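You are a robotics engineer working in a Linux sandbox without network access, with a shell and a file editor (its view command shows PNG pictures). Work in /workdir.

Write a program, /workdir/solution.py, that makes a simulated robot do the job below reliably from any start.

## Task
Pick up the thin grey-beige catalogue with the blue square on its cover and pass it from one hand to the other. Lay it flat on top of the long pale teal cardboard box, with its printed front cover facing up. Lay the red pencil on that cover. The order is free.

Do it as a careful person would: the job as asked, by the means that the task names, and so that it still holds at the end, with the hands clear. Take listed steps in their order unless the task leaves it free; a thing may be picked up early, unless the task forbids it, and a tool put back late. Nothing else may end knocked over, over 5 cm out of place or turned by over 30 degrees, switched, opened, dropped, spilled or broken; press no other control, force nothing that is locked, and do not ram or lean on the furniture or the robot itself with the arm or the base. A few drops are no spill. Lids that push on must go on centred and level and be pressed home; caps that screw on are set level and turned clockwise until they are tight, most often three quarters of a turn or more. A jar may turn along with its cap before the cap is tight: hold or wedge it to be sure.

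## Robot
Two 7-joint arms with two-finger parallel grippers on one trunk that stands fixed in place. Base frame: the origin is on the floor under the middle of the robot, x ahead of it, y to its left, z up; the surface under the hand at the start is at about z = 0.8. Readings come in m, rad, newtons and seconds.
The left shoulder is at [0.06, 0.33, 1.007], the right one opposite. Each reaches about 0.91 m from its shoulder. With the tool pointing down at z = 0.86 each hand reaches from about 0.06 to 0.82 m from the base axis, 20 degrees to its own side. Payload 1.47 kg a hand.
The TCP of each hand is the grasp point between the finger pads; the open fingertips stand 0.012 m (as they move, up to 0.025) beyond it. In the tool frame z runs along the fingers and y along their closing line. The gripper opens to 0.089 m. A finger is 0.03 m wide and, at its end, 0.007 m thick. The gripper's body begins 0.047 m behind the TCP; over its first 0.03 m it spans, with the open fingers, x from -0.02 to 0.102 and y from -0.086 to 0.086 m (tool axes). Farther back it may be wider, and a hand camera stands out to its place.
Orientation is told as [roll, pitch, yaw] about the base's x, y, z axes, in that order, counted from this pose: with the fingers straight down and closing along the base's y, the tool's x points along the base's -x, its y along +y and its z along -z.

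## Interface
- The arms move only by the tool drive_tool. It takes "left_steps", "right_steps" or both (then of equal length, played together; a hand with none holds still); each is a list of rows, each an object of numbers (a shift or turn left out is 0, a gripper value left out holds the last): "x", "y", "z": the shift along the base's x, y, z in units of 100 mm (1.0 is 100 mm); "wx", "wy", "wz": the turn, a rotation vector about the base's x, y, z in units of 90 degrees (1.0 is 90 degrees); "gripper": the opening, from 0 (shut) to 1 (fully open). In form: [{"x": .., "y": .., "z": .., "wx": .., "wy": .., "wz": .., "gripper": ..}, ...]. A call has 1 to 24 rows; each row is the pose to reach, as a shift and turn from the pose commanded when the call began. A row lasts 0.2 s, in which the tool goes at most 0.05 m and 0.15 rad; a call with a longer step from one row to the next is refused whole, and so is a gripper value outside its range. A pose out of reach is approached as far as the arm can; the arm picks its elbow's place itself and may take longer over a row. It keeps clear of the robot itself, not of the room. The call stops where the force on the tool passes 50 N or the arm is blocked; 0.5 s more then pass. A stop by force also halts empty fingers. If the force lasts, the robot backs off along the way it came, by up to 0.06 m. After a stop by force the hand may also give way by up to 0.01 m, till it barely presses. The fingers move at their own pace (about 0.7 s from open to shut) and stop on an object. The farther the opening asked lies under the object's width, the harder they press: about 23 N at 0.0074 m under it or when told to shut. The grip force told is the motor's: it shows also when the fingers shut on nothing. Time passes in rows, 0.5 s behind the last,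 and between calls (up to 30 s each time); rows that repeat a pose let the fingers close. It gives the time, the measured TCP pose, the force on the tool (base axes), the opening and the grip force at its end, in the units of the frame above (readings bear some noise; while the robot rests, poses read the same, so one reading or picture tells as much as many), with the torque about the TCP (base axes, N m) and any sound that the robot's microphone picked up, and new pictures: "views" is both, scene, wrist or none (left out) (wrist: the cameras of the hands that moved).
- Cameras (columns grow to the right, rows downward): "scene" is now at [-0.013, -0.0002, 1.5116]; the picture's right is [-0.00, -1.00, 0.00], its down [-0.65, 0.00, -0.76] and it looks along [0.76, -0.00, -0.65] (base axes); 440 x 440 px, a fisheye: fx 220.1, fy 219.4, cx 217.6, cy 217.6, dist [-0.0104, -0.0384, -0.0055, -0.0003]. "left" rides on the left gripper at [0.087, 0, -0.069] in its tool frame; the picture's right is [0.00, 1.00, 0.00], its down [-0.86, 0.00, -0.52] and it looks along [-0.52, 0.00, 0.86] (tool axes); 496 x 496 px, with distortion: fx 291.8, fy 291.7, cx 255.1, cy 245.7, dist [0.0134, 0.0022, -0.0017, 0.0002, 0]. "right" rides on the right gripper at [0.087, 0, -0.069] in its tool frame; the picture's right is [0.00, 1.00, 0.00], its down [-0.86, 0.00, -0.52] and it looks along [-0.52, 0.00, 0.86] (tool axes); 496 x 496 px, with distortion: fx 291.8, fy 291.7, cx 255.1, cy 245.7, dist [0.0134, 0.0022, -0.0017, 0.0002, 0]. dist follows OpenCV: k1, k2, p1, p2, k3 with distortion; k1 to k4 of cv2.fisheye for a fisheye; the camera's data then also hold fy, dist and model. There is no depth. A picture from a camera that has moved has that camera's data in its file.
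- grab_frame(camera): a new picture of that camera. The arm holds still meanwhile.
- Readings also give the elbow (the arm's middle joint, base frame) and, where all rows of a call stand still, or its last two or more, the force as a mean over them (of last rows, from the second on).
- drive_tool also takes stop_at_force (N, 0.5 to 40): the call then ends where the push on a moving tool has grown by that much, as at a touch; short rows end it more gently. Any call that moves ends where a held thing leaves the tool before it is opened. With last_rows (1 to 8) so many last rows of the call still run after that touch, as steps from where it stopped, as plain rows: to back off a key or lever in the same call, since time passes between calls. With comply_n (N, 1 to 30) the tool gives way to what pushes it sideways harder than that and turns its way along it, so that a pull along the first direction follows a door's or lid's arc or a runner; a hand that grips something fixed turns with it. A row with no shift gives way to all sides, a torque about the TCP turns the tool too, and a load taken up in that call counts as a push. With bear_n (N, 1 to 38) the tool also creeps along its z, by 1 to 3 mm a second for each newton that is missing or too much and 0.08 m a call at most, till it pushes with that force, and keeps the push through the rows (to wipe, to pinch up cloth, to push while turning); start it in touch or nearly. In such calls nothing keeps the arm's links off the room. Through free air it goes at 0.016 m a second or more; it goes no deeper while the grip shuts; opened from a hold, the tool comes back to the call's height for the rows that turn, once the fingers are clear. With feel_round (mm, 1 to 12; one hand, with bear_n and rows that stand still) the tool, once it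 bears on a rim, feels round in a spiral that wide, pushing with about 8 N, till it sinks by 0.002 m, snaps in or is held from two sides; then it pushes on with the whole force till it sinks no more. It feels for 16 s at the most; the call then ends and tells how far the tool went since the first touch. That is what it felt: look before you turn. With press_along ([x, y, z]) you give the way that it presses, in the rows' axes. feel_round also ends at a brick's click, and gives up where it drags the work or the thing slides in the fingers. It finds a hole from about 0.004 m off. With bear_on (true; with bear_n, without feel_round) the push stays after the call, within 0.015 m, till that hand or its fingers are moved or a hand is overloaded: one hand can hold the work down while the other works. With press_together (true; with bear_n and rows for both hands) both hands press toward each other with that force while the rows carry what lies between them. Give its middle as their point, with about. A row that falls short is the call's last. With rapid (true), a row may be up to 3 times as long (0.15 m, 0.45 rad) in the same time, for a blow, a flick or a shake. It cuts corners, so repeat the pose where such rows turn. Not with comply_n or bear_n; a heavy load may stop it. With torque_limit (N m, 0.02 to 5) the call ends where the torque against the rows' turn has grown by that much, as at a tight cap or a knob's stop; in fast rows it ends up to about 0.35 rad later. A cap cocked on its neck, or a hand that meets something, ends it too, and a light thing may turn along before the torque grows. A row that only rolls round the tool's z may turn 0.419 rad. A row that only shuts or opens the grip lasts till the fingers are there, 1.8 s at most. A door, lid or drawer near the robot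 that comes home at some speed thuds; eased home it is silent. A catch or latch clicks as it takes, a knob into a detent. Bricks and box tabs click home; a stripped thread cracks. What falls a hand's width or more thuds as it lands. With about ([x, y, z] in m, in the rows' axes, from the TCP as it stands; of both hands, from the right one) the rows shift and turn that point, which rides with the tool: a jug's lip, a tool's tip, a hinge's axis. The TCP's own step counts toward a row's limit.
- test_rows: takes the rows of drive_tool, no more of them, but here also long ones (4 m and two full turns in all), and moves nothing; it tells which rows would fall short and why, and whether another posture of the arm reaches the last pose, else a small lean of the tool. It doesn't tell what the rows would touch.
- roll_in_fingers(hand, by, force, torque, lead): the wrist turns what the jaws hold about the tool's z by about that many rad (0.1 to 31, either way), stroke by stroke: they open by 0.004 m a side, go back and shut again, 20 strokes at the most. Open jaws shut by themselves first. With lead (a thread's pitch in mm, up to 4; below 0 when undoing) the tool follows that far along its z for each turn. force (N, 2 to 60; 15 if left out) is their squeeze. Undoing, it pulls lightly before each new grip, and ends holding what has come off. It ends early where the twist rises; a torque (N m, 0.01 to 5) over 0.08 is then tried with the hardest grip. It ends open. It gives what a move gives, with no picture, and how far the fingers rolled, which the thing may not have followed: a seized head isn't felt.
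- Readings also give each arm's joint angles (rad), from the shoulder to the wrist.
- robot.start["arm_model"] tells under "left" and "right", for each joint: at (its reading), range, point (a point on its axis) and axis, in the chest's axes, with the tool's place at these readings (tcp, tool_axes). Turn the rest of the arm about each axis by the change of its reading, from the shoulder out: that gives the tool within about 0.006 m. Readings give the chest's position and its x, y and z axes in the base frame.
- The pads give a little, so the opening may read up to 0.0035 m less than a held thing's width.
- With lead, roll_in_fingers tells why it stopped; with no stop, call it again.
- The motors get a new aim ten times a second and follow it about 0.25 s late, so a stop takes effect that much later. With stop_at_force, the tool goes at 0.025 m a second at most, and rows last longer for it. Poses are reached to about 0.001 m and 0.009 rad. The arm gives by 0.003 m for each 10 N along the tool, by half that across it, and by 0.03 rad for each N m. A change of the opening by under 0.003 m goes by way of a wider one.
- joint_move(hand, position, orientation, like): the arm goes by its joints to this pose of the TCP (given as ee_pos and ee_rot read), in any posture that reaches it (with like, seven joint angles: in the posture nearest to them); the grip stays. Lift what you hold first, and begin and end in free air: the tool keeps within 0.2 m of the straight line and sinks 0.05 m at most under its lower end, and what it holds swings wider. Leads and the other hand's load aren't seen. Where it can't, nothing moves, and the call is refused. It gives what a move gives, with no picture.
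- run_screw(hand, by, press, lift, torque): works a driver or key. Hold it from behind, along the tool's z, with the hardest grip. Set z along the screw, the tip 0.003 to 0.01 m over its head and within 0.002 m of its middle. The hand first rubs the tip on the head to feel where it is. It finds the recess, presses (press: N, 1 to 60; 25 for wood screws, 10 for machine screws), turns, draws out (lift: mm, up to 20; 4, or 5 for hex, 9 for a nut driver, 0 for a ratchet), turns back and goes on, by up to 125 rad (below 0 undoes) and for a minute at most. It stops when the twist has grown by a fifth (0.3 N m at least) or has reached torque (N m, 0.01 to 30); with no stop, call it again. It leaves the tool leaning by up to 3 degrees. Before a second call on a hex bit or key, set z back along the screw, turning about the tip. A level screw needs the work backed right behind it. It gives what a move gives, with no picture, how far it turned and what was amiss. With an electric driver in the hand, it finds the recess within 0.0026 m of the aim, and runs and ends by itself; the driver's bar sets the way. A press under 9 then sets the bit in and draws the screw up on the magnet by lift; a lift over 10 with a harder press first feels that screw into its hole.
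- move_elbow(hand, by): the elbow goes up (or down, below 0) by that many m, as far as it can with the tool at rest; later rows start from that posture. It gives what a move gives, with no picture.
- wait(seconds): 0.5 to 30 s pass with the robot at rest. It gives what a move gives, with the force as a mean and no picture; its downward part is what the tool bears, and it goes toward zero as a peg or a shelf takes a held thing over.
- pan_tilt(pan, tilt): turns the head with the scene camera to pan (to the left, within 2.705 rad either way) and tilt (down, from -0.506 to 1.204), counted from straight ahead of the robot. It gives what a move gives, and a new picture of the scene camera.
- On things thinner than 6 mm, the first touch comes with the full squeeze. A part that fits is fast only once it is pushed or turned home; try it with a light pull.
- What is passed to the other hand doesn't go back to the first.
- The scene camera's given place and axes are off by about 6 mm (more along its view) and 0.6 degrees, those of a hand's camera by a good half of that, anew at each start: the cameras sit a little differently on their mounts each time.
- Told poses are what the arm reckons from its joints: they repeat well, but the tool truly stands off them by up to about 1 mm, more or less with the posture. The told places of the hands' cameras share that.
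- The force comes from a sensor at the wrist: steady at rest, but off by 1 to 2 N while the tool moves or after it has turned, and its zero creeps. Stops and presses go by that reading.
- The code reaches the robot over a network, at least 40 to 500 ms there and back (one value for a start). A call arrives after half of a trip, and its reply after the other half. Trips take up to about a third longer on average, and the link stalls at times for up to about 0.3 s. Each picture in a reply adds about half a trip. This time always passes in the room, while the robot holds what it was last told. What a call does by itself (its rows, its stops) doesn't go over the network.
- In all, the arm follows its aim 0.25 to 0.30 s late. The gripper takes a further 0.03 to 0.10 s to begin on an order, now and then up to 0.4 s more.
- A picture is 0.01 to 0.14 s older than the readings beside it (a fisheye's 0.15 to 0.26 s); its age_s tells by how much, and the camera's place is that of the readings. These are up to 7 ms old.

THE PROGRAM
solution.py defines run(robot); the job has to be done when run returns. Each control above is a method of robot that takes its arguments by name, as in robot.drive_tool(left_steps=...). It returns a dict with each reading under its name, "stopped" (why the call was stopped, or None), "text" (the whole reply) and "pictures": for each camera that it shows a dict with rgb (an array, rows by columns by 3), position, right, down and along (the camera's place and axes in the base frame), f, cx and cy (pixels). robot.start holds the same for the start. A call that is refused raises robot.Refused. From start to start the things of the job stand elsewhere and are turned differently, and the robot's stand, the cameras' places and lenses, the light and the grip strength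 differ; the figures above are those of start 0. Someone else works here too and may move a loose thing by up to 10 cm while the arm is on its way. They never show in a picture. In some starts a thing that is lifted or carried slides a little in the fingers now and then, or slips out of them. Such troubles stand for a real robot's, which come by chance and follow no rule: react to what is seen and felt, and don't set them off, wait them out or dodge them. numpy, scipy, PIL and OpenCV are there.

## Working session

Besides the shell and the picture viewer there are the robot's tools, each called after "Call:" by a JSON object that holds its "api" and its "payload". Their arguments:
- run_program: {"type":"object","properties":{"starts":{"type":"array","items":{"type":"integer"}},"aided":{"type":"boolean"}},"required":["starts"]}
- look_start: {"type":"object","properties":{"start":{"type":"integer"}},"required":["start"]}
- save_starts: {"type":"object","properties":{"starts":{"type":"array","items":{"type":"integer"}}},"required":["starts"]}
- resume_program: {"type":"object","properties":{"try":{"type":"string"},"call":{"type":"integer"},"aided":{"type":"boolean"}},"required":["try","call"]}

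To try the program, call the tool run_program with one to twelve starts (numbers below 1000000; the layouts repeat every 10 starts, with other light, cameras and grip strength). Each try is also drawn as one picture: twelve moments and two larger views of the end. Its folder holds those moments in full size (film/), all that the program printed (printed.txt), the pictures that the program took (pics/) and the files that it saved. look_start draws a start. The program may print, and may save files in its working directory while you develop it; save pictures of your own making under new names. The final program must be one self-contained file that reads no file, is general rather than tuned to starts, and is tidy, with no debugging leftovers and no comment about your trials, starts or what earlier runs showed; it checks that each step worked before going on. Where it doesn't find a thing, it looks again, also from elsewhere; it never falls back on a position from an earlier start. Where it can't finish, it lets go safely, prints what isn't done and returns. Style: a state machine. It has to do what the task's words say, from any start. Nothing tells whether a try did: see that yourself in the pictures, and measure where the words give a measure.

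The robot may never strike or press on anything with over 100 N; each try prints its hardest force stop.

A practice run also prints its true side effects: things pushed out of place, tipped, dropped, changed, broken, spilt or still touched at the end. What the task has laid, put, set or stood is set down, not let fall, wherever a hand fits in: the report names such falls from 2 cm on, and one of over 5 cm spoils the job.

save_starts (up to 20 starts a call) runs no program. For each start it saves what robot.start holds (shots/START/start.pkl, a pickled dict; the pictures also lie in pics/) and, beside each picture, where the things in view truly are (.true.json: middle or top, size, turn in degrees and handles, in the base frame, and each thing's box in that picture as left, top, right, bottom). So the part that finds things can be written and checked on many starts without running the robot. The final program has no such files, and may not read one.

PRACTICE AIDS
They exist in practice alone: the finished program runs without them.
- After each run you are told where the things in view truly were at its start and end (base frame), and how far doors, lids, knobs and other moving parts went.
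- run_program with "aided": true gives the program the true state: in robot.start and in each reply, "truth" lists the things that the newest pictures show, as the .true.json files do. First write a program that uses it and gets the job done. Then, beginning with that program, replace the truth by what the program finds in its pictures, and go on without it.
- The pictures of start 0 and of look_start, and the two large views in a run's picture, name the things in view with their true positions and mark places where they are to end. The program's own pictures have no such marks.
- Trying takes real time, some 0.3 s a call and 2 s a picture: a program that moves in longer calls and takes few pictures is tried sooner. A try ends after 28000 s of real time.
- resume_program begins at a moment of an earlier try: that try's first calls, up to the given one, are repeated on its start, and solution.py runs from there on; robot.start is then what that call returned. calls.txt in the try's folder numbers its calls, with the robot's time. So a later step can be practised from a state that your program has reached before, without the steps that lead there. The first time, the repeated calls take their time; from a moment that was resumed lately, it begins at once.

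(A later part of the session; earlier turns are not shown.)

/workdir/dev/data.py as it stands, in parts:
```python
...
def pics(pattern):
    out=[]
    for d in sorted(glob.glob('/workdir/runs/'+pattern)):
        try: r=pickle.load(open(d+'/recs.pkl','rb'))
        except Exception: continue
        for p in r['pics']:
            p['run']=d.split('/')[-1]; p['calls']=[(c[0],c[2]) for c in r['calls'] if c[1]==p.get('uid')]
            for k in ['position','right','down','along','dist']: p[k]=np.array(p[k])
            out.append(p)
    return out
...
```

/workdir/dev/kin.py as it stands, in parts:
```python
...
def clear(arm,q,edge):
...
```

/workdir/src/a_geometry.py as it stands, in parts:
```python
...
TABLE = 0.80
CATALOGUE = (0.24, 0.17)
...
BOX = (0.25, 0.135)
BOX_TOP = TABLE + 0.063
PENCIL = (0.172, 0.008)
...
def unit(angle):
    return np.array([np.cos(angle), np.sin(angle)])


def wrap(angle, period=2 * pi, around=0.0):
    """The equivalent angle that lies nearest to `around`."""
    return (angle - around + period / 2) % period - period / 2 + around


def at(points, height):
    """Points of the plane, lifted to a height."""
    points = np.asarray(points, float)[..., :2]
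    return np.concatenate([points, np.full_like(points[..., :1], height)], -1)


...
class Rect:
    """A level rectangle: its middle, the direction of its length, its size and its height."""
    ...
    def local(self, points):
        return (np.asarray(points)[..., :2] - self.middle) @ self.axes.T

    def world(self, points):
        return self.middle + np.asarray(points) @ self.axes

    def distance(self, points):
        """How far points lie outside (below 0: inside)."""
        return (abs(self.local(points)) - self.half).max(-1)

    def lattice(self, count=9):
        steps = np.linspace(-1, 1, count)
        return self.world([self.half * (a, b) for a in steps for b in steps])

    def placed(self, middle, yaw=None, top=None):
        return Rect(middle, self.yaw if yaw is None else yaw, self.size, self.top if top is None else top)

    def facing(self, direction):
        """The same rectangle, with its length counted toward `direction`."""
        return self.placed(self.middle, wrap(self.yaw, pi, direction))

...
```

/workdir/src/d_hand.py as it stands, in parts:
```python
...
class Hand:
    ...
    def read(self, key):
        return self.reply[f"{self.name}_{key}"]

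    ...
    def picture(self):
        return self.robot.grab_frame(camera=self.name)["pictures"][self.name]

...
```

View /workdir/pics/m.png

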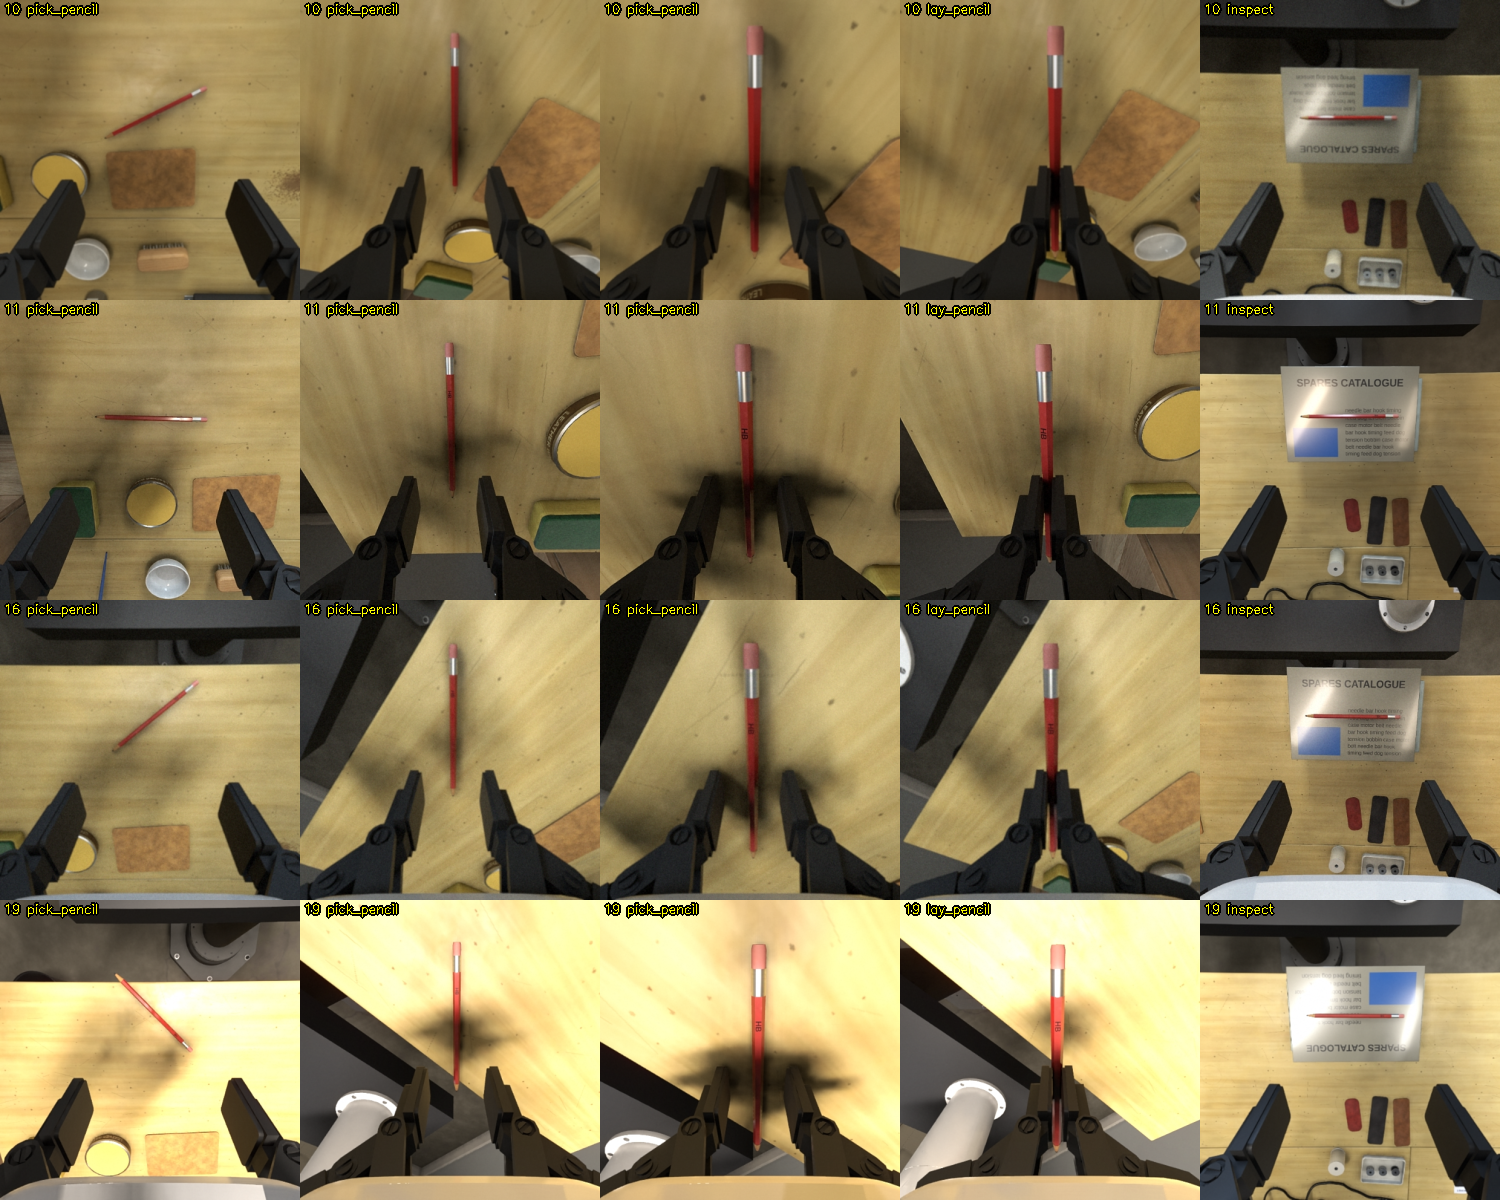

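```bash
cd /workdir/src; cat > b_sight.py <<'EOF'
# ------------------------------------------------------------------ sight

DIRECTIONS = 18                          # edges and lines are sorted into this many directions
BLUE, WOOD, PALE, NOT_PALE, LINES = range(5)   # the maps of a TopView; LINES is the first of DIRECTIONS maps
WORKSPACE = Rect((0.42, -0.04), 0.0, (0.72, 1.3))
BLUE_PATCH = Rect((-0.067, -0.048), 0.0, (0.082, 0.055))   # on the cover, in the catalogue's axes


def project(picture, points):
    """Pixel columns and rows of points; far outside the picture for those behind the camera."""
    rays = points - np.asarray(picture["position"])
    x, y, z = (rays @ np.asarray(picture[axis]) for axis in ("right", "down", "along"))
    k = picture["dist"]
    if picture["model"] == "fisheye":
        radius = np.hypot(x, y) + 1e-12
        angle = np.arctan2(radius, z)
        scale = angle * np.polyval([k[3], k[2], k[1], k[0], 1], angle ** 2) / radius
        u, v, ahead = x * scale, y * scale, angle < 1.1
    else:
        x, y = x / np.maximum(z, 1e-3), y / np.maximum(z, 1e-3)
        square = x * x + y * y
        scale = np.polyval([k[4], k[1], k[0], 1], square)
        u = x * scale + 2 * k[2] * x * y + k[3] * (square + 2 * x * x)
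        v = y * scale + 2 * k[3] * x * y + k[2] * (square + 2 * y * y)
        ahead = (z > 0.01) & (square < 2.5)
    return [np.where(ahead, value, -1e4).astype(np.float32)
            for value in (u * picture["f"] + picture["cx"], v * picture["fy"] + picture["cy"])]


def ramp(values, low, high):
    return np.clip((values - low) / (high - low), 0, 1)


class TopView:
    """A picture redrawn on a level plane, as maps on which a Pattern is tried at many poses."""

    def __init__(self, picture, height, hidden=()):
        self.height, self.cell = height, 0.003 if picture["model"] == "fisheye" else 0.002
        self.origin = WORKSPACE.middle - WORKSPACE.half
        self.points = self.origin + self.cell * np.moveaxis(np.indices((2 * WORKSPACE.half / self.cell).astype(int)), 0, -1)
        columns, rows = project(picture, at(self.points, height))
        rgb = np.asarray(picture["rgb"], np.float32)
        self.seen = (columns > 1) & (rows > 1) & (columns < rgb.shape[1] - 2) & (rows < rgb.shape[0] - 2)
        eye = np.asarray(picture["position"])
        for thing in hidden:
            crossing = eye[:2] + (self.points - eye[:2]) * (eye[2] - thing.top) / (eye[2] - height)
            self.seen &= thing.distance(crossing) > 0.005
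        redrawn = cv2.remap(cv2.GaussianBlur(rgb, (0, 0), 0.6), columns, rows, cv2.INTER_LINEAR,
                            borderMode=cv2.BORDER_REPLICATE)
        red, green, blue = np.moveaxis(np.log(redrawn + 8), -1, 0)
        self.light, self.redness, self.warmth = green, red - green, red - blue
        wood = ramp(self.warmth, 0.24, 0.34) * ramp(self.light, 3.5, 4.0)
        wood_light = np.median(self.light[self.seen & (wood > 0.5)]) if np.any(self.seen & (wood > 0.5)) else 4.8
        pale = (ramp(self.warmth, 0.17, 0.09) * ramp(self.warmth, -0.35, -0.25)
                * ramp(self.light, wood_light - 0.3, wood_light - 0.05))
        self.colours = [ramp(blue - green, 0.08, 0.25), wood, pale, 1 - pale]
        self.maps = None

    def with_lines(self, lines):
        self.maps = np.stack(self.colours + lines) * self.seen
        self.maps[:, [0, -1]] = self.maps[:, :, [0, -1]] = 0
        return self

    def with_edges(self):
        """Add, for each direction, how sharply the colour changes across it."""
        slopes = np.array([[2.5 * ndimage.gaussian_filter(plane, 1.0, order) for order in ((1, 0), (0, 1))]
                           for plane in (self.light, 1.5 * self.warmth, self.redness)])
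        across = [norm(np.einsum("cdij,d->cij", slopes, unit(angle + pi / 2).astype(np.float32)), axis=0)
                  for angle in np.arange(DIRECTIONS) * pi / DIRECTIONS]
        steps = [np.maximum(across[i] - across[i - DIRECTIONS // 2], 0) for i in range(DIRECTIONS)]
        return self.with_lines([step / (step + 0.15) for step in steps])

    def with_red_lines(self):
        """Add, for each direction, how much redder a spot is than what lies on both its sides."""
        lines = []
        for angle in np.arange(DIRECTIONS) * pi / DIRECTIONS:
            shift = np.round(0.011 / self.cell * unit(angle + pi / 2)).astype(int)
            sides = np.maximum(np.roll(self.redness, shift, (0, 1)), np.roll(self.redness, -shift, (0, 1)))
            excess = np.maximum(ndimage.uniform_filter(self.redness - np.maximum(sides, 0), 2), 0)
            lines.append(excess / (excess + 0.2))
        return self.with_lines(lines)

    def spots(self, mask, stride):
        return self.points[::stride, ::stride][mask[::stride, ::stride]]

    def scores(self, pattern, places, yaw):
        """How well the pattern fits with its origin at each of the places."""
        offsets = Rect((0, 0), yaw, (0, 0)).world(pattern.points)
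        cells = np.rint((places[:, None] + offsets - self.origin) / self.cell).astype(int)
        direction = np.rint((pattern.directions + yaw) / pi * DIRECTIONS).astype(int) % DIRECTIONS
        layers = pattern.layers + (pattern.layers == LINES) * direction
        rows, columns = (np.clip(cells[..., axis], 0, self.maps.shape[axis + 1] - 1) for axis in (0, 1))
        return self.maps[layers, rows, columns] @ pattern.weights

    def match(self, pattern, places, yaws, anchor=(0, 0), near=None):
        """The best pose of the pattern, with its anchor about one of the places: (score, middle, yaw)."""
        def best(places, yaw):
            middles = places - Rect((0, 0), yaw, (0, 0)).world(anchor)
            scores = self.scores(pattern, middles, yaw)
            if near is not None:
                scores -= 0.5 * norm(middles - near.middle, axis=1) + 0.1 * abs(wrap(yaw - near.yaw, pi))
            return scores.max(), places[scores.argmax()], yaw

        def refine(fit):
            for size in (0.003, 0.0015, 0.0007):
                around = fit[1] + size * (np.indices((7, 7)).reshape(2, -1).T - 3)
                fit = max((best(around, fit[2] + 6 * size * i) for i in range(-3, 4)), key=first)
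            return fit

        if len(places) == 0:
            return 0.0, None, None
        rough = sorted((best(places, yaw) for yaw in yaws), key=first, reverse=True)
        score, place, yaw = max(map(refine, rough[:5]), key=first)
        return score, place - Rect((0, 0), yaw, (0, 0)).world(anchor), yaw


def first(entry):
    return entry[0]


class Pattern:
    """What a thing looks like from above: groups of (map, points, weight[, directions of lines])."""

    def __init__(self, *groups):
        self.layers = np.concatenate([np.full(len(group[1]), group[0]) for group in groups])
        self.points = np.concatenate([group[1] for group in groups])
        self.weights = np.concatenate([np.full(len(group[1]), group[2] / len(group[1])) for group in groups])
        self.directions = np.concatenate([np.zeros(len(group[1])) + sum(group[3:]) for group in groups])


def outline(rect, margin=0.0, count=12):
    """Points round a rectangle; OUTLINE_DIRECTIONS are the directions of the sides they lie on."""
    steps = np.linspace(-0.94, 0.94, count)
    sides = [(a, b) for b in (-1, 1) for a in steps] + [(a, b) for a in (-1, 1) for b in steps]
    return rect.world(np.array(sides) * (rect.half + margin))


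def inner(rect, margin, count):
    return Rect(rect.middle, rect.yaw, 2 * (rect.half - margin)).lattice(count)


def line(start, end, count):
    return np.linspace(start, end, count)


OUTLINE_DIRECTIONS = np.repeat([0, pi / 2], 24)
COVER, LID = Rect((0, 0), 0.0, CATALOGUE), Rect((0, 0), 0.0, BOX)
CATALOGUE_PATTERN = Pattern((LINES, outline(COVER), 1.0, OUTLINE_DIRECTIONS),
                            (BLUE, inner(BLUE_PATCH, 0.005, 6), 0.4),
                            (BLUE, outline(BLUE_PATCH, 0.006, 6), -0.4),
                            (WOOD, outline(COVER, -0.008, 8), -0.4))
BOX_PATTERN = Pattern((LINES, outline(LID), 0.6, OUTLINE_DIRECTIONS),
                      (PALE, inner(LID, 0.006, 9), 0.6),
                      (NOT_PALE, inner(LID, 0.006, 9), -0.6),
                      (PALE, outline(LID, 0.008), -0.4))
PENCIL_PATTERN = Pattern((LINES, line((-0.08, 0), (0.08, 0), 41), 1.0),
                         (LINES, np.r_[line((-0.1, 0), (-0.084, 0), 5), line((0.084, 0), (0.1, 0), 5)], -0.25))
EDGE_PATTERN = Pattern((LINES, line((0, -0.25), (0, 0.25), 60), 0.5, pi / 2),
                       (WOOD, line((0.008, -0.25), (0.008, 0.25), 60), 0.5),
                       (WOOD, line((-0.008, -0.25), (-0.008, 0.25), 60), -0.5))


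def match_catalogue(picture, top):
    view = TopView(picture, top).with_edges()
    blue = ndimage.uniform_filter(view.maps[BLUE], int(0.04 / view.cell)) > 0.3
    return view.match(CATALOGUE_PATTERN, view.spots(blue, 2), radians(np.arange(0, 360, 3)), BLUE_PATCH.middle)


def find_catalogue(picture, top):
    """The catalogue, lying level and cover up with its top at that height."""
    score, middle, yaw = match_catalogue(picture, top)
    SCORES.append(score)
    return Rect(middle, yaw, CATALOGUE, top) if score > 0.6 else None


def find_box(picture):
    view = TopView(picture, BOX_TOP).with_edges()
    pale = ndimage.uniform_filter(view.maps[PALE], int(0.1 / view.cell)) > 0.65
    score, middle, yaw = view.match(BOX_PATTERN, view.spots(pale, 3), radians(np.arange(0, 180, 4)))
    SCORES.append(score)
    return Rect(middle, yaw, BOX, BOX_TOP).facing(pi / 2) if score > 0.55 else None


def track_box(picture, box, catalogue):
    """The box, from what the catalogue leaves uncovered; it stays as it was unless the picture says otherwise."""
    view = TopView(picture, BOX_TOP, [catalogue]).with_edges()
    around = norm(view.points - box.middle, axis=-1) < 0.13
    score, middle, yaw = view.match(BOX_PATTERN, view.spots(around, 3), box.yaw + radians(np.arange(-24, 25, 4)), near=box)
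    gain = score - view.scores(BOX_PATTERN, box.middle[None], box.yaw)[0]
    SCORES.append(gain)
    return box.placed(middle, yaw) if gain > 0.02 else box


def find_pencil(picture, ground):
    """The pencil, lying on a surface of that height."""
    view = TopView(picture, ground + PENCIL[1] / 2).with_red_lines()
    red = view.maps[LINES:].max(0) > 0.3
    score, middle, yaw = view.match(PENCIL_PATTERN, view.spots(red, 1), radians(np.arange(0, 180, 4)))
    SCORES.append(score)
    return Rect(middle, yaw, PENCIL, ground + PENCIL[1]) if score > 0.3 else None


def find_table(picture, things):
    """The table top, from its near edge, as seen from above it."""
    view = TopView(picture, TABLE, things).with_edges()
    across = picture["position"][1]
    score, edge, yaw = view.match(EDGE_PATTERN, line((0.1, across), (0.5, across), 200), radians([-4, -2, 0, 2, 4]))
    SCORES.append(score)
    return Rect(edge + 0.5 * unit(yaw), yaw, (1.0, 2.0), TABLE) if score > 0.2 else None


SCORES = []


EOF
cd ../dev; cat > vt.py <<'EOF'
import sys,time,warnings
from data import *
from multiprocessing import Pool
cv2.setNumThreads(1)
exec(open('/workdir/src/a_geometry.py').read()+open('/workdir/src/b_sight.py').read())
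P=pics(sys.argv[1]); kinds=sys.argv[2].split(',')
def R(t,size): return Rect(t['centre'],radians(t['yaw']),size,t['centre'][2]+t['size'][2]/2)
def jobs():
    for i,p in enumerate(P):
        T=p['truth']
        if not p['where'] or len(T)<3: continue
        w,c=p['where'],p['cam']
        if 'cat' in kinds and ((c=='scene' and w in('locate','hand_over','inspect')) or (c!='scene' and w in('pick','slide','lay','centre','inspect')) or (w=='hand_over' and c=='left' and p['along'][2]<-0.6)): yield 'cat',i
        if 'box' in kinds and w=='survey': yield 'box',i
        if 'track' in kinds and c!='scene' and w in('lay','centre','inspect'): yield 'track',i
        if 'pen' in kinds and (w in('pick_pencil','inspect') or (w=='locate' and c=='scene')): yield 'pen',i
        if 'tab' in kinds and c=='left' and w in('survey','pick'): yield 'tab',i
def do(j):
    k,i=j; p=P[i]; rgb(p); T=p['truth']; t0=time.time(); SCORES.clear()
    cat,box,pen=R(T['catalogue'],CATALOGUE),R(T['box lid'],BOX),R(T['pencil'],PENCIL); per=pi
    if k=='cat': t=cat; f=find_catalogue(p,cat.top); per=2*pi
    if k=='box': t=box; f=find_box(p)
    if k=='track':
        c=find_catalogue(p,cat.top) or cat; t=box; f=track_box(p,box,c)
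    if k=='pen': t=pen; f=find_pencil(p,pen.top-0.008)
    if k=='tab':
        f=find_table(p,[box,cat]); t=Rect((T['box0']+0.41,0),0,(1,2))
        if f: f=f.placed((f.world((-0.5,0))[0]+0.5,0))
    e=None if f is None else np.r_[1000*t.local(f.middle),np.degrees(wrap(f.yaw-t.yaw,per))]
    del p['rgb']
    return k,p['cam'],p['where'],p['run'],p['uid'],SCORES[-1],e,time.time()-t0
np.set_printoptions(precision=1,suppress=True)
with Pool(2) as pool: res=pool.map(do,list(jobs()))
G={}
for r in res: G.setdefault(r[:3],[]).append(r)
for g,rs in G.items():
    E=np.array([r[6] for r in rs if r[6] is not None]); S=np.array([r[5] for r in rs])
    print(g,len(rs),'miss',len(rs)-len(E),'score %.2f %.2f %.2f'%(S.min(),np.median(S),S.max()),*(['mean',E.mean(0),'sd',E.std(0),'max',abs(E).max(0)] if len(E) else []),'%.1fs'%np.mean([r[7] for r in rs]))
    lim=22 if g[1]=='scene' else 12
    bad=[r for r in rs if r[6] is None or abs(r[6][:2]).max()>lim or abs(r[6][2])>4]
    for r in bad[:int(sys.argv[3]) if len(sys.argv)>3 else 4]: print('     ',r[3],r[4],'%.2f'%r[5],r[6])
EOF
time python vt.py '016_*' cat,box,track,pen,tab
```

```text
('box', 'scene', 'survey') 10 miss 0 score 0.86 0.91 1.00 mean [-2.3  5.2  0.3] sd [9.5 6.8 0.6] max [15.2 15.2  1.3] 1.1s
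('box', 'left', 'survey') 10 miss 0 score 1.04 1.07 1.08 mean [ 0.5  0.2 -0.1] sd [2.  1.7 0.2] max [4.7 3.3 0.5] 1.1s
('tab', 'left', 'survey') 10 miss 0 score 0.50 0.56 0.91 mean [ 8.7  0.  -0.2] sd [59.4  0.   0.2] max [176.2   0.    0.5] 0.4s
      016_start11 4 0.56 [-70.   -0.    0.1]
      016_start15 4 0.52 [176.2   0.   -0.2]
('cat', 'scene', 'locate') 20 miss 0 score 0.95 1.04 1.09 mean [ 0.8 -2.8  0.4] sd [8.1 9.6 0.6] max [16.4 15.6  1.2] 0.2s
('pen', 'scene', 'locate') 20 miss 0 score 0.34 0.42 0.50 mean [ 1.4  3.1 -0.1] sd [12.3  8.4  0.5] max [26.3 15.9  1.1] 0.1s
      016_start23 5 0.35 [26.3 14.9  0.1]
('cat', 'left', 'pick') 41 miss 0 score 0.81 1.06 1.16 mean [-0.9  0.6  0.1] sd [1.6 1.7 0.4] max [3.8 4.4 0.8] 0.6s
('tab', 'left', 'pick') 41 miss 0 score 0.25 0.36 0.62 mean [32.   0.  -0.5] sd [75.1  0.   2.4] max [232.    0.    9.4] 0.4s
      016_start11 7 0.38 [167.7   0.   -4. ]
      016_start11 9 0.36 [145.6   0.   -3. ]
      016_start11 10 0.37 [140.3   0.   -2. ]
      016_start11 11 0.36 [139.6   0.   -1.8]
('cat', 'left', 'hand_over') 10 miss 0 score 0.62 1.04 1.11 mean [0.3 0.9 0.2] sd [1.6 2.1 0.5] max [3.7 4.6 1. ] 0.6s
('cat', 'scene', 'hand_over') 20 miss 0 score 0.88 0.97 1.02 mean [ 0.4 -3.3  0.3] sd [ 9.  10.1  0.7] max [14.4 21.3  1.5] 0.3s
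('cat', 'right', 'lay') 20 miss 0 score 0.94 1.00 1.06 mean [ 0.  -1.1  0.1] sd [3.7 2.1 0.5] max [7.5 4.5 0.9] 0.9s
('track', 'right', 'lay') 20 miss 0 score 0.00 0.04 0.17 mean [ 2.3  0.1 -0.4] sd [3.7 1.6 0.7] max [13.7  4.1  2.1] 1.8s
      016_start10 15 0.12 [13.7 -4.1  0.2]
('cat', 'left', 'centre') 20 miss 0 score 0.89 1.07 1.12 mean [0.8 0.5 0.2] sd [2.2 2.2 0.5] max [4.9 4.8 1.2] 0.7s
('track', 'left', 'centre') 20 miss 0 score 0.00 0.05 0.13 mean [ 0.1 -8.6  0.1] sd [ 3.1 13.8  0.4] max [ 6.3 34.3  1. ] 1.4s
      016_start10 17 0.13 [  4.  -25.   -0.7]
      016_start15 17 0.11 [  1.7 -27.5   0.3]
      016_start16 23 0.13 [ -2.1 -30.5   0.1]
      016_start18 21 0.06 [  6.3 -34.3   0.1]
('pen', 'scene', 'pick_pencil') 11 miss 0 score 0.33 0.41 0.49 mean [5.  4.2 0. ] sd [8.9 8.7 0.7] max [17.3 15.9  1.5] 0.1s
('pen', 'right', 'pick_pencil') 33 miss 0 score 0.35 0.70 0.75 mean [ 4.   0.6 -0. ] sd [13.6  2.4  0.8] max [59.4  5.6  1.8] 0.3s
      016_start10 19 0.63 [16.6 -2.9  0.4]
      016_start10 20 0.70 [12.5  2.2  0. ]
      016_start10 21 0.35 [59.4  5.6 -1. ]
      016_start10 23 0.71 [15.2 -3.7  0. ]
('cat', 'left', 'inspect') 8 miss 0 score 0.89 1.06 1.11 mean [1.4 0.1 0.2] sd [2.2 1.7 0.5] max [5.7 3.4 0.9] 0.6s
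('track', 'left', 'inspect') 8 miss 0 score 0.01 0.10 0.12 mean [ -1.6 -13.8   0.2] sd [ 3.2 14.6  0.4] max [ 5.  29.8  0.8] 1.5s
      016_start14 24 0.10 [ -4.3 -28.3   0.4]
      016_start15 24 0.12 [  2.4 -27.6   0.8]
      016_start16 30 0.11 [ -2.1 -29.8  -0.1]
      016_start19 24 0.10 [ -5.  -27.9   0.8]
('pen', 'left', 'inspect') 8 miss 0 score 0.67 0.70 0.70 mean [-4.9  1.1  0.2] sd [1.9 1.6 1.2] max [7.3 3.  1.7] 0.3s
('cat', 'scene', 'inspect') 8 miss 0 score 0.94 0.97 0.99 mean [ 2.1 -1.   0.3] sd [10.3  9.5  0.5] max [18.9 13.9  1. ] 0.3s
('pen', 'scene', 'inspect') 8 miss 0 score 0.54 0.55 0.58 mean [0.6 3.4 0.9] sd [8.8 9.3 1.4] max [15.5 15.   2.1] 0.1s
('cat', 'right', 'slide') 7 miss 0 score 1.08 1.09 1.18 mean [-0.2 -1.7  0.1] sd [2.2 1.  0.5] max [3.9 3.7 0.8] 0.6s
real	1m54.135s
user	3m23.936s
sys	0m11.829s
```

```bash
cd /workdir; ls; cat src/a_geometry.py src/b_sight.py
```

```text
dev
pics
runs
shots
solution.py
src
start0
"""Pass the catalogue from the right hand to the left, lay it on the box, lay the pencil on it.

The catalogue is too thin and too wide to be taken from above, so the right hand pinches it,
level, where it juts over the table's edge (and first slides it there if it does not).
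Lengths are in metres and angles in radians, in the base frame.
"""
import cv2
import numpy as np
from numpy import pi, radians
from numpy.linalg import norm
from scipy import ndimage
from scipy.spatial.transform import Rotation

# The things
TABLE = 0.80
CATALOGUE = (0.24, 0.17)
THICKNESS = 0.011
BOX = (0.25, 0.135)
BOX_TOP = TABLE + 0.063
PENCIL = (0.172, 0.008)

# The robot
SHOULDER = {"left": np.array([0.06, 0.33, 1.007]), "right": np.array([0.06, -0.33, 1.007])}
HEAD_POLE = np.array([-0.1, 0.0])
TIP = 0.0245                              # the shut fingertips, beyond the TCP
WRIST = 0.247                             # the wrist, behind the TCP
CAMERA = np.array([0.087, 0.0, -0.069])   # the hand's camera, in the tool frame
TOOL_DOWN = np.diag([-1.0, 1.0, -1.0])
UP = np.array([0.0, 0.0, 1.0])


# ------------------------------------------------------------------ geometry

def unit(angle):
    return np.array([np.cos(angle), np.sin(angle)])


def wrap(angle, period=2 * pi, around=0.0):
    """The equivalent angle that lies nearest to `around`."""
    return (angle - around + period / 2) % period - period / 2 + around


def at(points, height):
    """Points of the plane, lifted to a height."""
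    points = np.asarray(points, float)[..., :2]
    return np.concatenate([points, np.full_like(points[..., :1], height)], -1)


def down(yaw):
    """Tool axes with the fingers straight down."""
    return Rotation.from_euler("z", yaw).as_matrix() @ TOOL_DOWN


def level(heading, hand, dip=0.0):
    """Tool axes with the fingers along `heading`, one above the other, and the camera outward."""
    z = np.r_[np.cos(dip) * unit(heading), -np.sin(dip)]
    x = np.r_[unit(heading + (pi / 2 if hand == "left" else -pi / 2)), 0.0]
    return np.column_stack([x, np.cross(z, x), z])


class Rect:
    """A level rectangle: its middle, the direction of its length, its size and its height."""

    def __init__(self, middle, yaw, size, top=0.0):
        self.middle, self.yaw, self.size, self.top = np.array(middle[:2], float), yaw, size, top
        self.axes = np.array([unit(yaw), unit(yaw + pi / 2)])
        self.half = np.array(size) / 2

    def local(self, points):
        return (np.asarray(points)[..., :2] - self.middle) @ self.axes.T

    def world(self, points):
        return self.middle + np.asarray(points) @ self.axes

    def distance(self, points):
        """How far points lie outside (below 0: inside)."""
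        return (abs(self.local(points)) - self.half).max(-1)

    def lattice(self, count=9):
        steps = np.linspace(-1, 1, count)
        return self.world([self.half * (a, b) for a in steps for b in steps])

    def placed(self, middle, yaw=None, top=None):
        return Rect(middle, self.yaw if yaw is None else yaw, self.size, self.top if top is None else top)

    def facing(self, direction):
        """The same rectangle, with its length counted toward `direction`."""
        return self.placed(self.middle, wrap(self.yaw, pi, direction))

    def agrees(self, other, within):
        return norm(self.lattice(2) - other.facing(self.yaw).lattice(2), axis=1).max() < within


class Grip:
    """Where a level hand holds the catalogue: its TCP and heading in the catalogue's own axes."""

    def __init__(self, catalogue, tcp, heading):
        self.offset, self.turn = catalogue.local(tcp), wrap(heading - catalogue.yaw)

    def hand(self, catalogue):
        return catalogue.world(self.offset), catalogue.yaw + self.turn

    def catalogue(self, tcp, heading):
        turned = Rect((0, 0), heading - self.turn, CATALOGUE, tcp[2] + THICKNESS / 2)
        return turned.placed(tcp[:2] - turned.world(self.offset))


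def bite(catalogue, tcp, heading):
    """How far the fingers of a level hand reach in over the catalogue's edge."""
    along = np.arange(-0.05, TIP, 0.001)[:, None]
    return 0.001 * np.sum(catalogue.distance(tcp[:2] + along * unit(heading)) < 0)


# ------------------------------------------------------------------ sight

DIRECTIONS = 18                          # edges and lines are sorted into this many directions
BLUE, WOOD, PALE, NOT_PALE, LINES = range(5)   # the maps of a TopView; LINES is the first of DIRECTIONS maps
WORKSPACE = Rect((0.42, -0.04), 0.0, (0.72, 1.3))
BLUE_PATCH = Rect((-0.067, -0.048), 0.0, (0.082, 0.055))   # on the cover, in the catalogue's axes


def project(picture, points):
    """Pixel columns and rows of points; far outside the picture for those behind the camera."""
    rays = points - np.asarray(picture["position"])
    x, y, z = (rays @ np.asarray(picture[axis]) for axis in ("right", "down", "along"))
    k = picture["dist"]
    if picture["model"] == "fisheye":
        radius = np.hypot(x, y) + 1e-12
        angle = np.arctan2(radius, z)
        scale = angle * np.polyval([k[3], k[2], k[1], k[0], 1], angle ** 2) / radius
        u, v, ahead = x * scale, y * scale, angle < 1.1
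    else:
        x, y = x / np.maximum(z, 1e-3), y / np.maximum(z, 1e-3)
        square = x * x + y * y
        scale = np.polyval([k[4], k[1], k[0], 1], square)
        u = x * scale + 2 * k[2] * x * y + k[3] * (square + 2 * x * x)
        v = y * scale + 2 * k[3] * x * y + k[2] * (square + 2 * y * y)
        ahead = (z > 0.01) & (square < 2.5)
    return [np.where(ahead, value, -1e4).astype(np.float32)
            for value in (u * picture["f"] + picture["cx"], v * picture["fy"] + picture["cy"])]


def ramp(values, low, high):
    return np.clip((values - low) / (high - low), 0, 1)


class TopView:
    """A picture redrawn on a level plane, as maps on which a Pattern is tried at many poses."""

    def __init__(self, picture, height, hidden=()):
        self.height, self.cell = height, 0.003 if picture["model"] == "fisheye" else 0.002
        self.origin = WORKSPACE.middle - WORKSPACE.half
        self.points = self.origin + self.cell * np.moveaxis(np.indices((2 * WORKSPACE.half / self.cell).astype(int)), 0, -1)
        columns, rows = project(picture, at(self.points, height))
        rgb = np.asarray(picture["rgb"], np.float32)
        self.seen = (columns > 1) & (rows > 1) & (columns < rgb.shape[1] - 2) & (rows < rgb.shape[0] - 2)
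        eye = np.asarray(picture["position"])
        for thing in hidden:
            crossing = eye[:2] + (self.points - eye[:2]) * (eye[2] - thing.top) / (eye[2] - height)
            self.seen &= thing.distance(crossing) > 0.005
        redrawn = cv2.remap(cv2.GaussianBlur(rgb, (0, 0), 0.6), columns, rows, cv2.INTER_LINEAR,
                            borderMode=cv2.BORDER_REPLICATE)
        red, green, blue = np.moveaxis(np.log(redrawn + 8), -1, 0)
        self.light, self.redness, self.warmth = green, red - green, red - blue
        wood = ramp(self.warmth, 0.24, 0.34) * ramp(self.light, 3.5, 4.0)
        wood_light = np.median(self.light[self.seen & (wood > 0.5)]) if np.any(self.seen & (wood > 0.5)) else 4.8
        pale = (ramp(self.warmth, 0.17, 0.09) * ramp(self.warmth, -0.35, -0.25)
                * ramp(self.light, wood_light - 0.3, wood_light - 0.05))
        self.colours = [ramp(blue - green, 0.08, 0.25), wood, pale, 1 - pale]
        self.maps = None

    def with_lines(self, lines):
        self.maps = np.stack(self.colours + lines) * self.seen
        self.maps[:, [0, -1]] = self.maps[:, :, [0, -1]] = 0
        return self

    def with_edges(self):
        """Add, for each direction, how sharply the colour changes across it."""
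        slopes = np.array([[2.5 * ndimage.gaussian_filter(plane, 1.0, order) for order in ((1, 0), (0, 1))]
                           for plane in (self.light, 1.5 * self.warmth, self.redness)])
        across = [norm(np.einsum("cdij,d->cij", slopes, unit(angle + pi / 2).astype(np.float32)), axis=0)
                  for angle in np.arange(DIRECTIONS) * pi / DIRECTIONS]
        steps = [np.maximum(across[i] - across[i - DIRECTIONS // 2], 0) for i in range(DIRECTIONS)]
        return self.with_lines([step / (step + 0.15) for step in steps])

    def with_red_lines(self):
        """Add, for each direction, how much redder a spot is than what lies on both its sides."""
        lines = []
        for angle in np.arange(DIRECTIONS) * pi / DIRECTIONS:
            shift = np.round(0.011 / self.cell * unit(angle + pi / 2)).astype(int)
            sides = np.maximum(np.roll(self.redness, shift, (0, 1)), np.roll(self.redness, -shift, (0, 1)))
            excess = np.maximum(ndimage.uniform_filter(self.redness - np.maximum(sides, 0), 2), 0)
            lines.append(excess / (excess + 0.2))
        return self.with_lines(lines)

    def spots(self, mask, stride):
        return self.points[::stride, ::stride][mask[::stride, ::stride]]

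    def scores(self, pattern, places, yaw):
        """How well the pattern fits with its origin at each of the places."""
        offsets = Rect((0, 0), yaw, (0, 0)).world(pattern.points)
        cells = np.rint((places[:, None] + offsets - self.origin) / self.cell).astype(int)
        direction = np.rint((pattern.directions + yaw) / pi * DIRECTIONS).astype(int) % DIRECTIONS
        layers = pattern.layers + (pattern.layers == LINES) * direction
        rows, columns = (np.clip(cells[..., axis], 0, self.maps.shape[axis + 1] - 1) for axis in (0, 1))
        return self.maps[layers, rows, columns] @ pattern.weights

    def match(self, pattern, places, yaws, anchor=(0, 0), near=None):
        """The best pose of the pattern, with its anchor about one of the places: (score, middle, yaw)."""
        def best(places, yaw):
            middles = places - Rect((0, 0), yaw, (0, 0)).world(anchor)
            scores = self.scores(pattern, middles, yaw)
            if near is not None:
                scores -= 0.5 * norm(middles - near.middle, axis=1) + 0.1 * abs(wrap(yaw - near.yaw, pi))
            return scores.max(), places[scores.argmax()], yaw

        def refine(fit):
            for size in (0.003, 0.0015, 0.0007):
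                around = fit[1] + size * (np.indices((7, 7)).reshape(2, -1).T - 3)
                fit = max((best(around, fit[2] + 6 * size * i) for i in range(-3, 4)), key=first)
            return fit

        if len(places) == 0:
            return 0.0, None, None
        rough = sorted((best(places, yaw) for yaw in yaws), key=first, reverse=True)
        score, place, yaw = max(map(refine, rough[:5]), key=first)
        return score, place - Rect((0, 0), yaw, (0, 0)).world(anchor), yaw


def first(entry):
    return entry[0]


class Pattern:
    """What a thing looks like from above: groups of (map, points, weight[, directions of lines])."""

    def __init__(self, *groups):
        self.layers = np.concatenate([np.full(len(group[1]), group[0]) for group in groups])
        self.points = np.concatenate([group[1] for group in groups])
        self.weights = np.concatenate([np.full(len(group[1]), group[2] / len(group[1])) for group in groups])
        self.directions = np.concatenate([np.zeros(len(group[1])) + sum(group[3:]) for group in groups])


def outline(rect, margin=0.0, count=12):
    """Points round a rectangle; OUTLINE_DIRECTIONS are the directions of the sides they lie on."""
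    steps = np.linspace(-0.94, 0.94, count)
    sides = [(a, b) for b in (-1, 1) for a in steps] + [(a, b) for a in (-1, 1) for b in steps]
    return rect.world(np.array(sides) * (rect.half + margin))


def inner(rect, margin, count):
    return Rect(rect.middle, rect.yaw, 2 * (rect.half - margin)).lattice(count)


def line(start, end, count):
    return np.linspace(start, end, count)


OUTLINE_DIRECTIONS = np.repeat([0, pi / 2], 24)
COVER, LID = Rect((0, 0), 0.0, CATALOGUE), Rect((0, 0), 0.0, BOX)
CATALOGUE_PATTERN = Pattern((LINES, outline(COVER), 1.0, OUTLINE_DIRECTIONS),
                            (BLUE, inner(BLUE_PATCH, 0.005, 6), 0.4),
                            (BLUE, outline(BLUE_PATCH, 0.006, 6), -0.4),
                            (WOOD, outline(COVER, -0.008, 8), -0.4))
BOX_PATTERN = Pattern((LINES, outline(LID), 0.6, OUTLINE_DIRECTIONS),
                      (PALE, inner(LID, 0.006, 9), 0.6),
                      (NOT_PALE, inner(LID, 0.006, 9), -0.6),
                      (PALE, outline(LID, 0.008), -0.4))
PENCIL_PATTERN = Pattern((LINES, line((-0.08, 0), (0.08, 0), 41), 1.0),
                         (LINES, np.r_[line((-0.1, 0), (-0.084, 0), 5), line((0.084, 0), (0.1, 0), 5)], -0.25))
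EDGE_PATTERN = Pattern((LINES, line((0, -0.25), (0, 0.25), 60), 0.5, pi / 2),
                       (WOOD, line((0.008, -0.25), (0.008, 0.25), 60), 0.5),
                       (WOOD, line((-0.008, -0.25), (-0.008, 0.25), 60), -0.5))


def match_catalogue(picture, top):
    view = TopView(picture, top).with_edges()
    blue = ndimage.uniform_filter(view.maps[BLUE], int(0.04 / view.cell)) > 0.3
    return view.match(CATALOGUE_PATTERN, view.spots(blue, 2), radians(np.arange(0, 360, 3)), BLUE_PATCH.middle)


def find_catalogue(picture, top):
    """The catalogue, lying level and cover up with its top at that height."""
    score, middle, yaw = match_catalogue(picture, top)
    SCORES.append(score)
    return Rect(middle, yaw, CATALOGUE, top) if score > 0.6 else None


def find_box(picture):
    view = TopView(picture, BOX_TOP).with_edges()
    pale = ndimage.uniform_filter(view.maps[PALE], int(0.1 / view.cell)) > 0.65
    score, middle, yaw = view.match(BOX_PATTERN, view.spots(pale, 3), radians(np.arange(0, 180, 4)))
    SCORES.append(score)
    return Rect(middle, yaw, BOX, BOX_TOP).facing(pi / 2) if score > 0.55 else None


def track_box(picture, box, catalogue):
    """The box, from what the catalogue leaves uncovered; it stays as it was unless the picture says otherwise."""
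    view = TopView(picture, BOX_TOP, [catalogue]).with_edges()
    around = norm(view.points - box.middle, axis=-1) < 0.13
    score, middle, yaw = view.match(BOX_PATTERN, view.spots(around, 3), box.yaw + radians(np.arange(-24, 25, 4)), near=box)
    gain = score - view.scores(BOX_PATTERN, box.middle[None], box.yaw)[0]
    SCORES.append(gain)
    return box.placed(middle, yaw) if gain > 0.02 else box


def find_pencil(picture, ground):
    """The pencil, lying on a surface of that height."""
    view = TopView(picture, ground + PENCIL[1] / 2).with_red_lines()
    red = view.maps[LINES:].max(0) > 0.3
    score, middle, yaw = view.match(PENCIL_PATTERN, view.spots(red, 1), radians(np.arange(0, 180, 4)))
    SCORES.append(score)
    return Rect(middle, yaw, PENCIL, ground + PENCIL[1]) if score > 0.3 else None


def find_table(picture, things):
    """The table top, from its near edge, as seen from above it."""
    view = TopView(picture, TABLE, things).with_edges()
    across = picture["position"][1]
    score, edge, yaw = view.match(EDGE_PATTERN, line((0.1, across), (0.5, across), 200), radians([-4, -2, 0, 2, 4]))
    SCORES.append(score)
    return Rect(edge + 0.5 * unit(yaw), yaw, (1.0, 2.0), TABLE) if score > 0.2 else None


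SCORES = []
```

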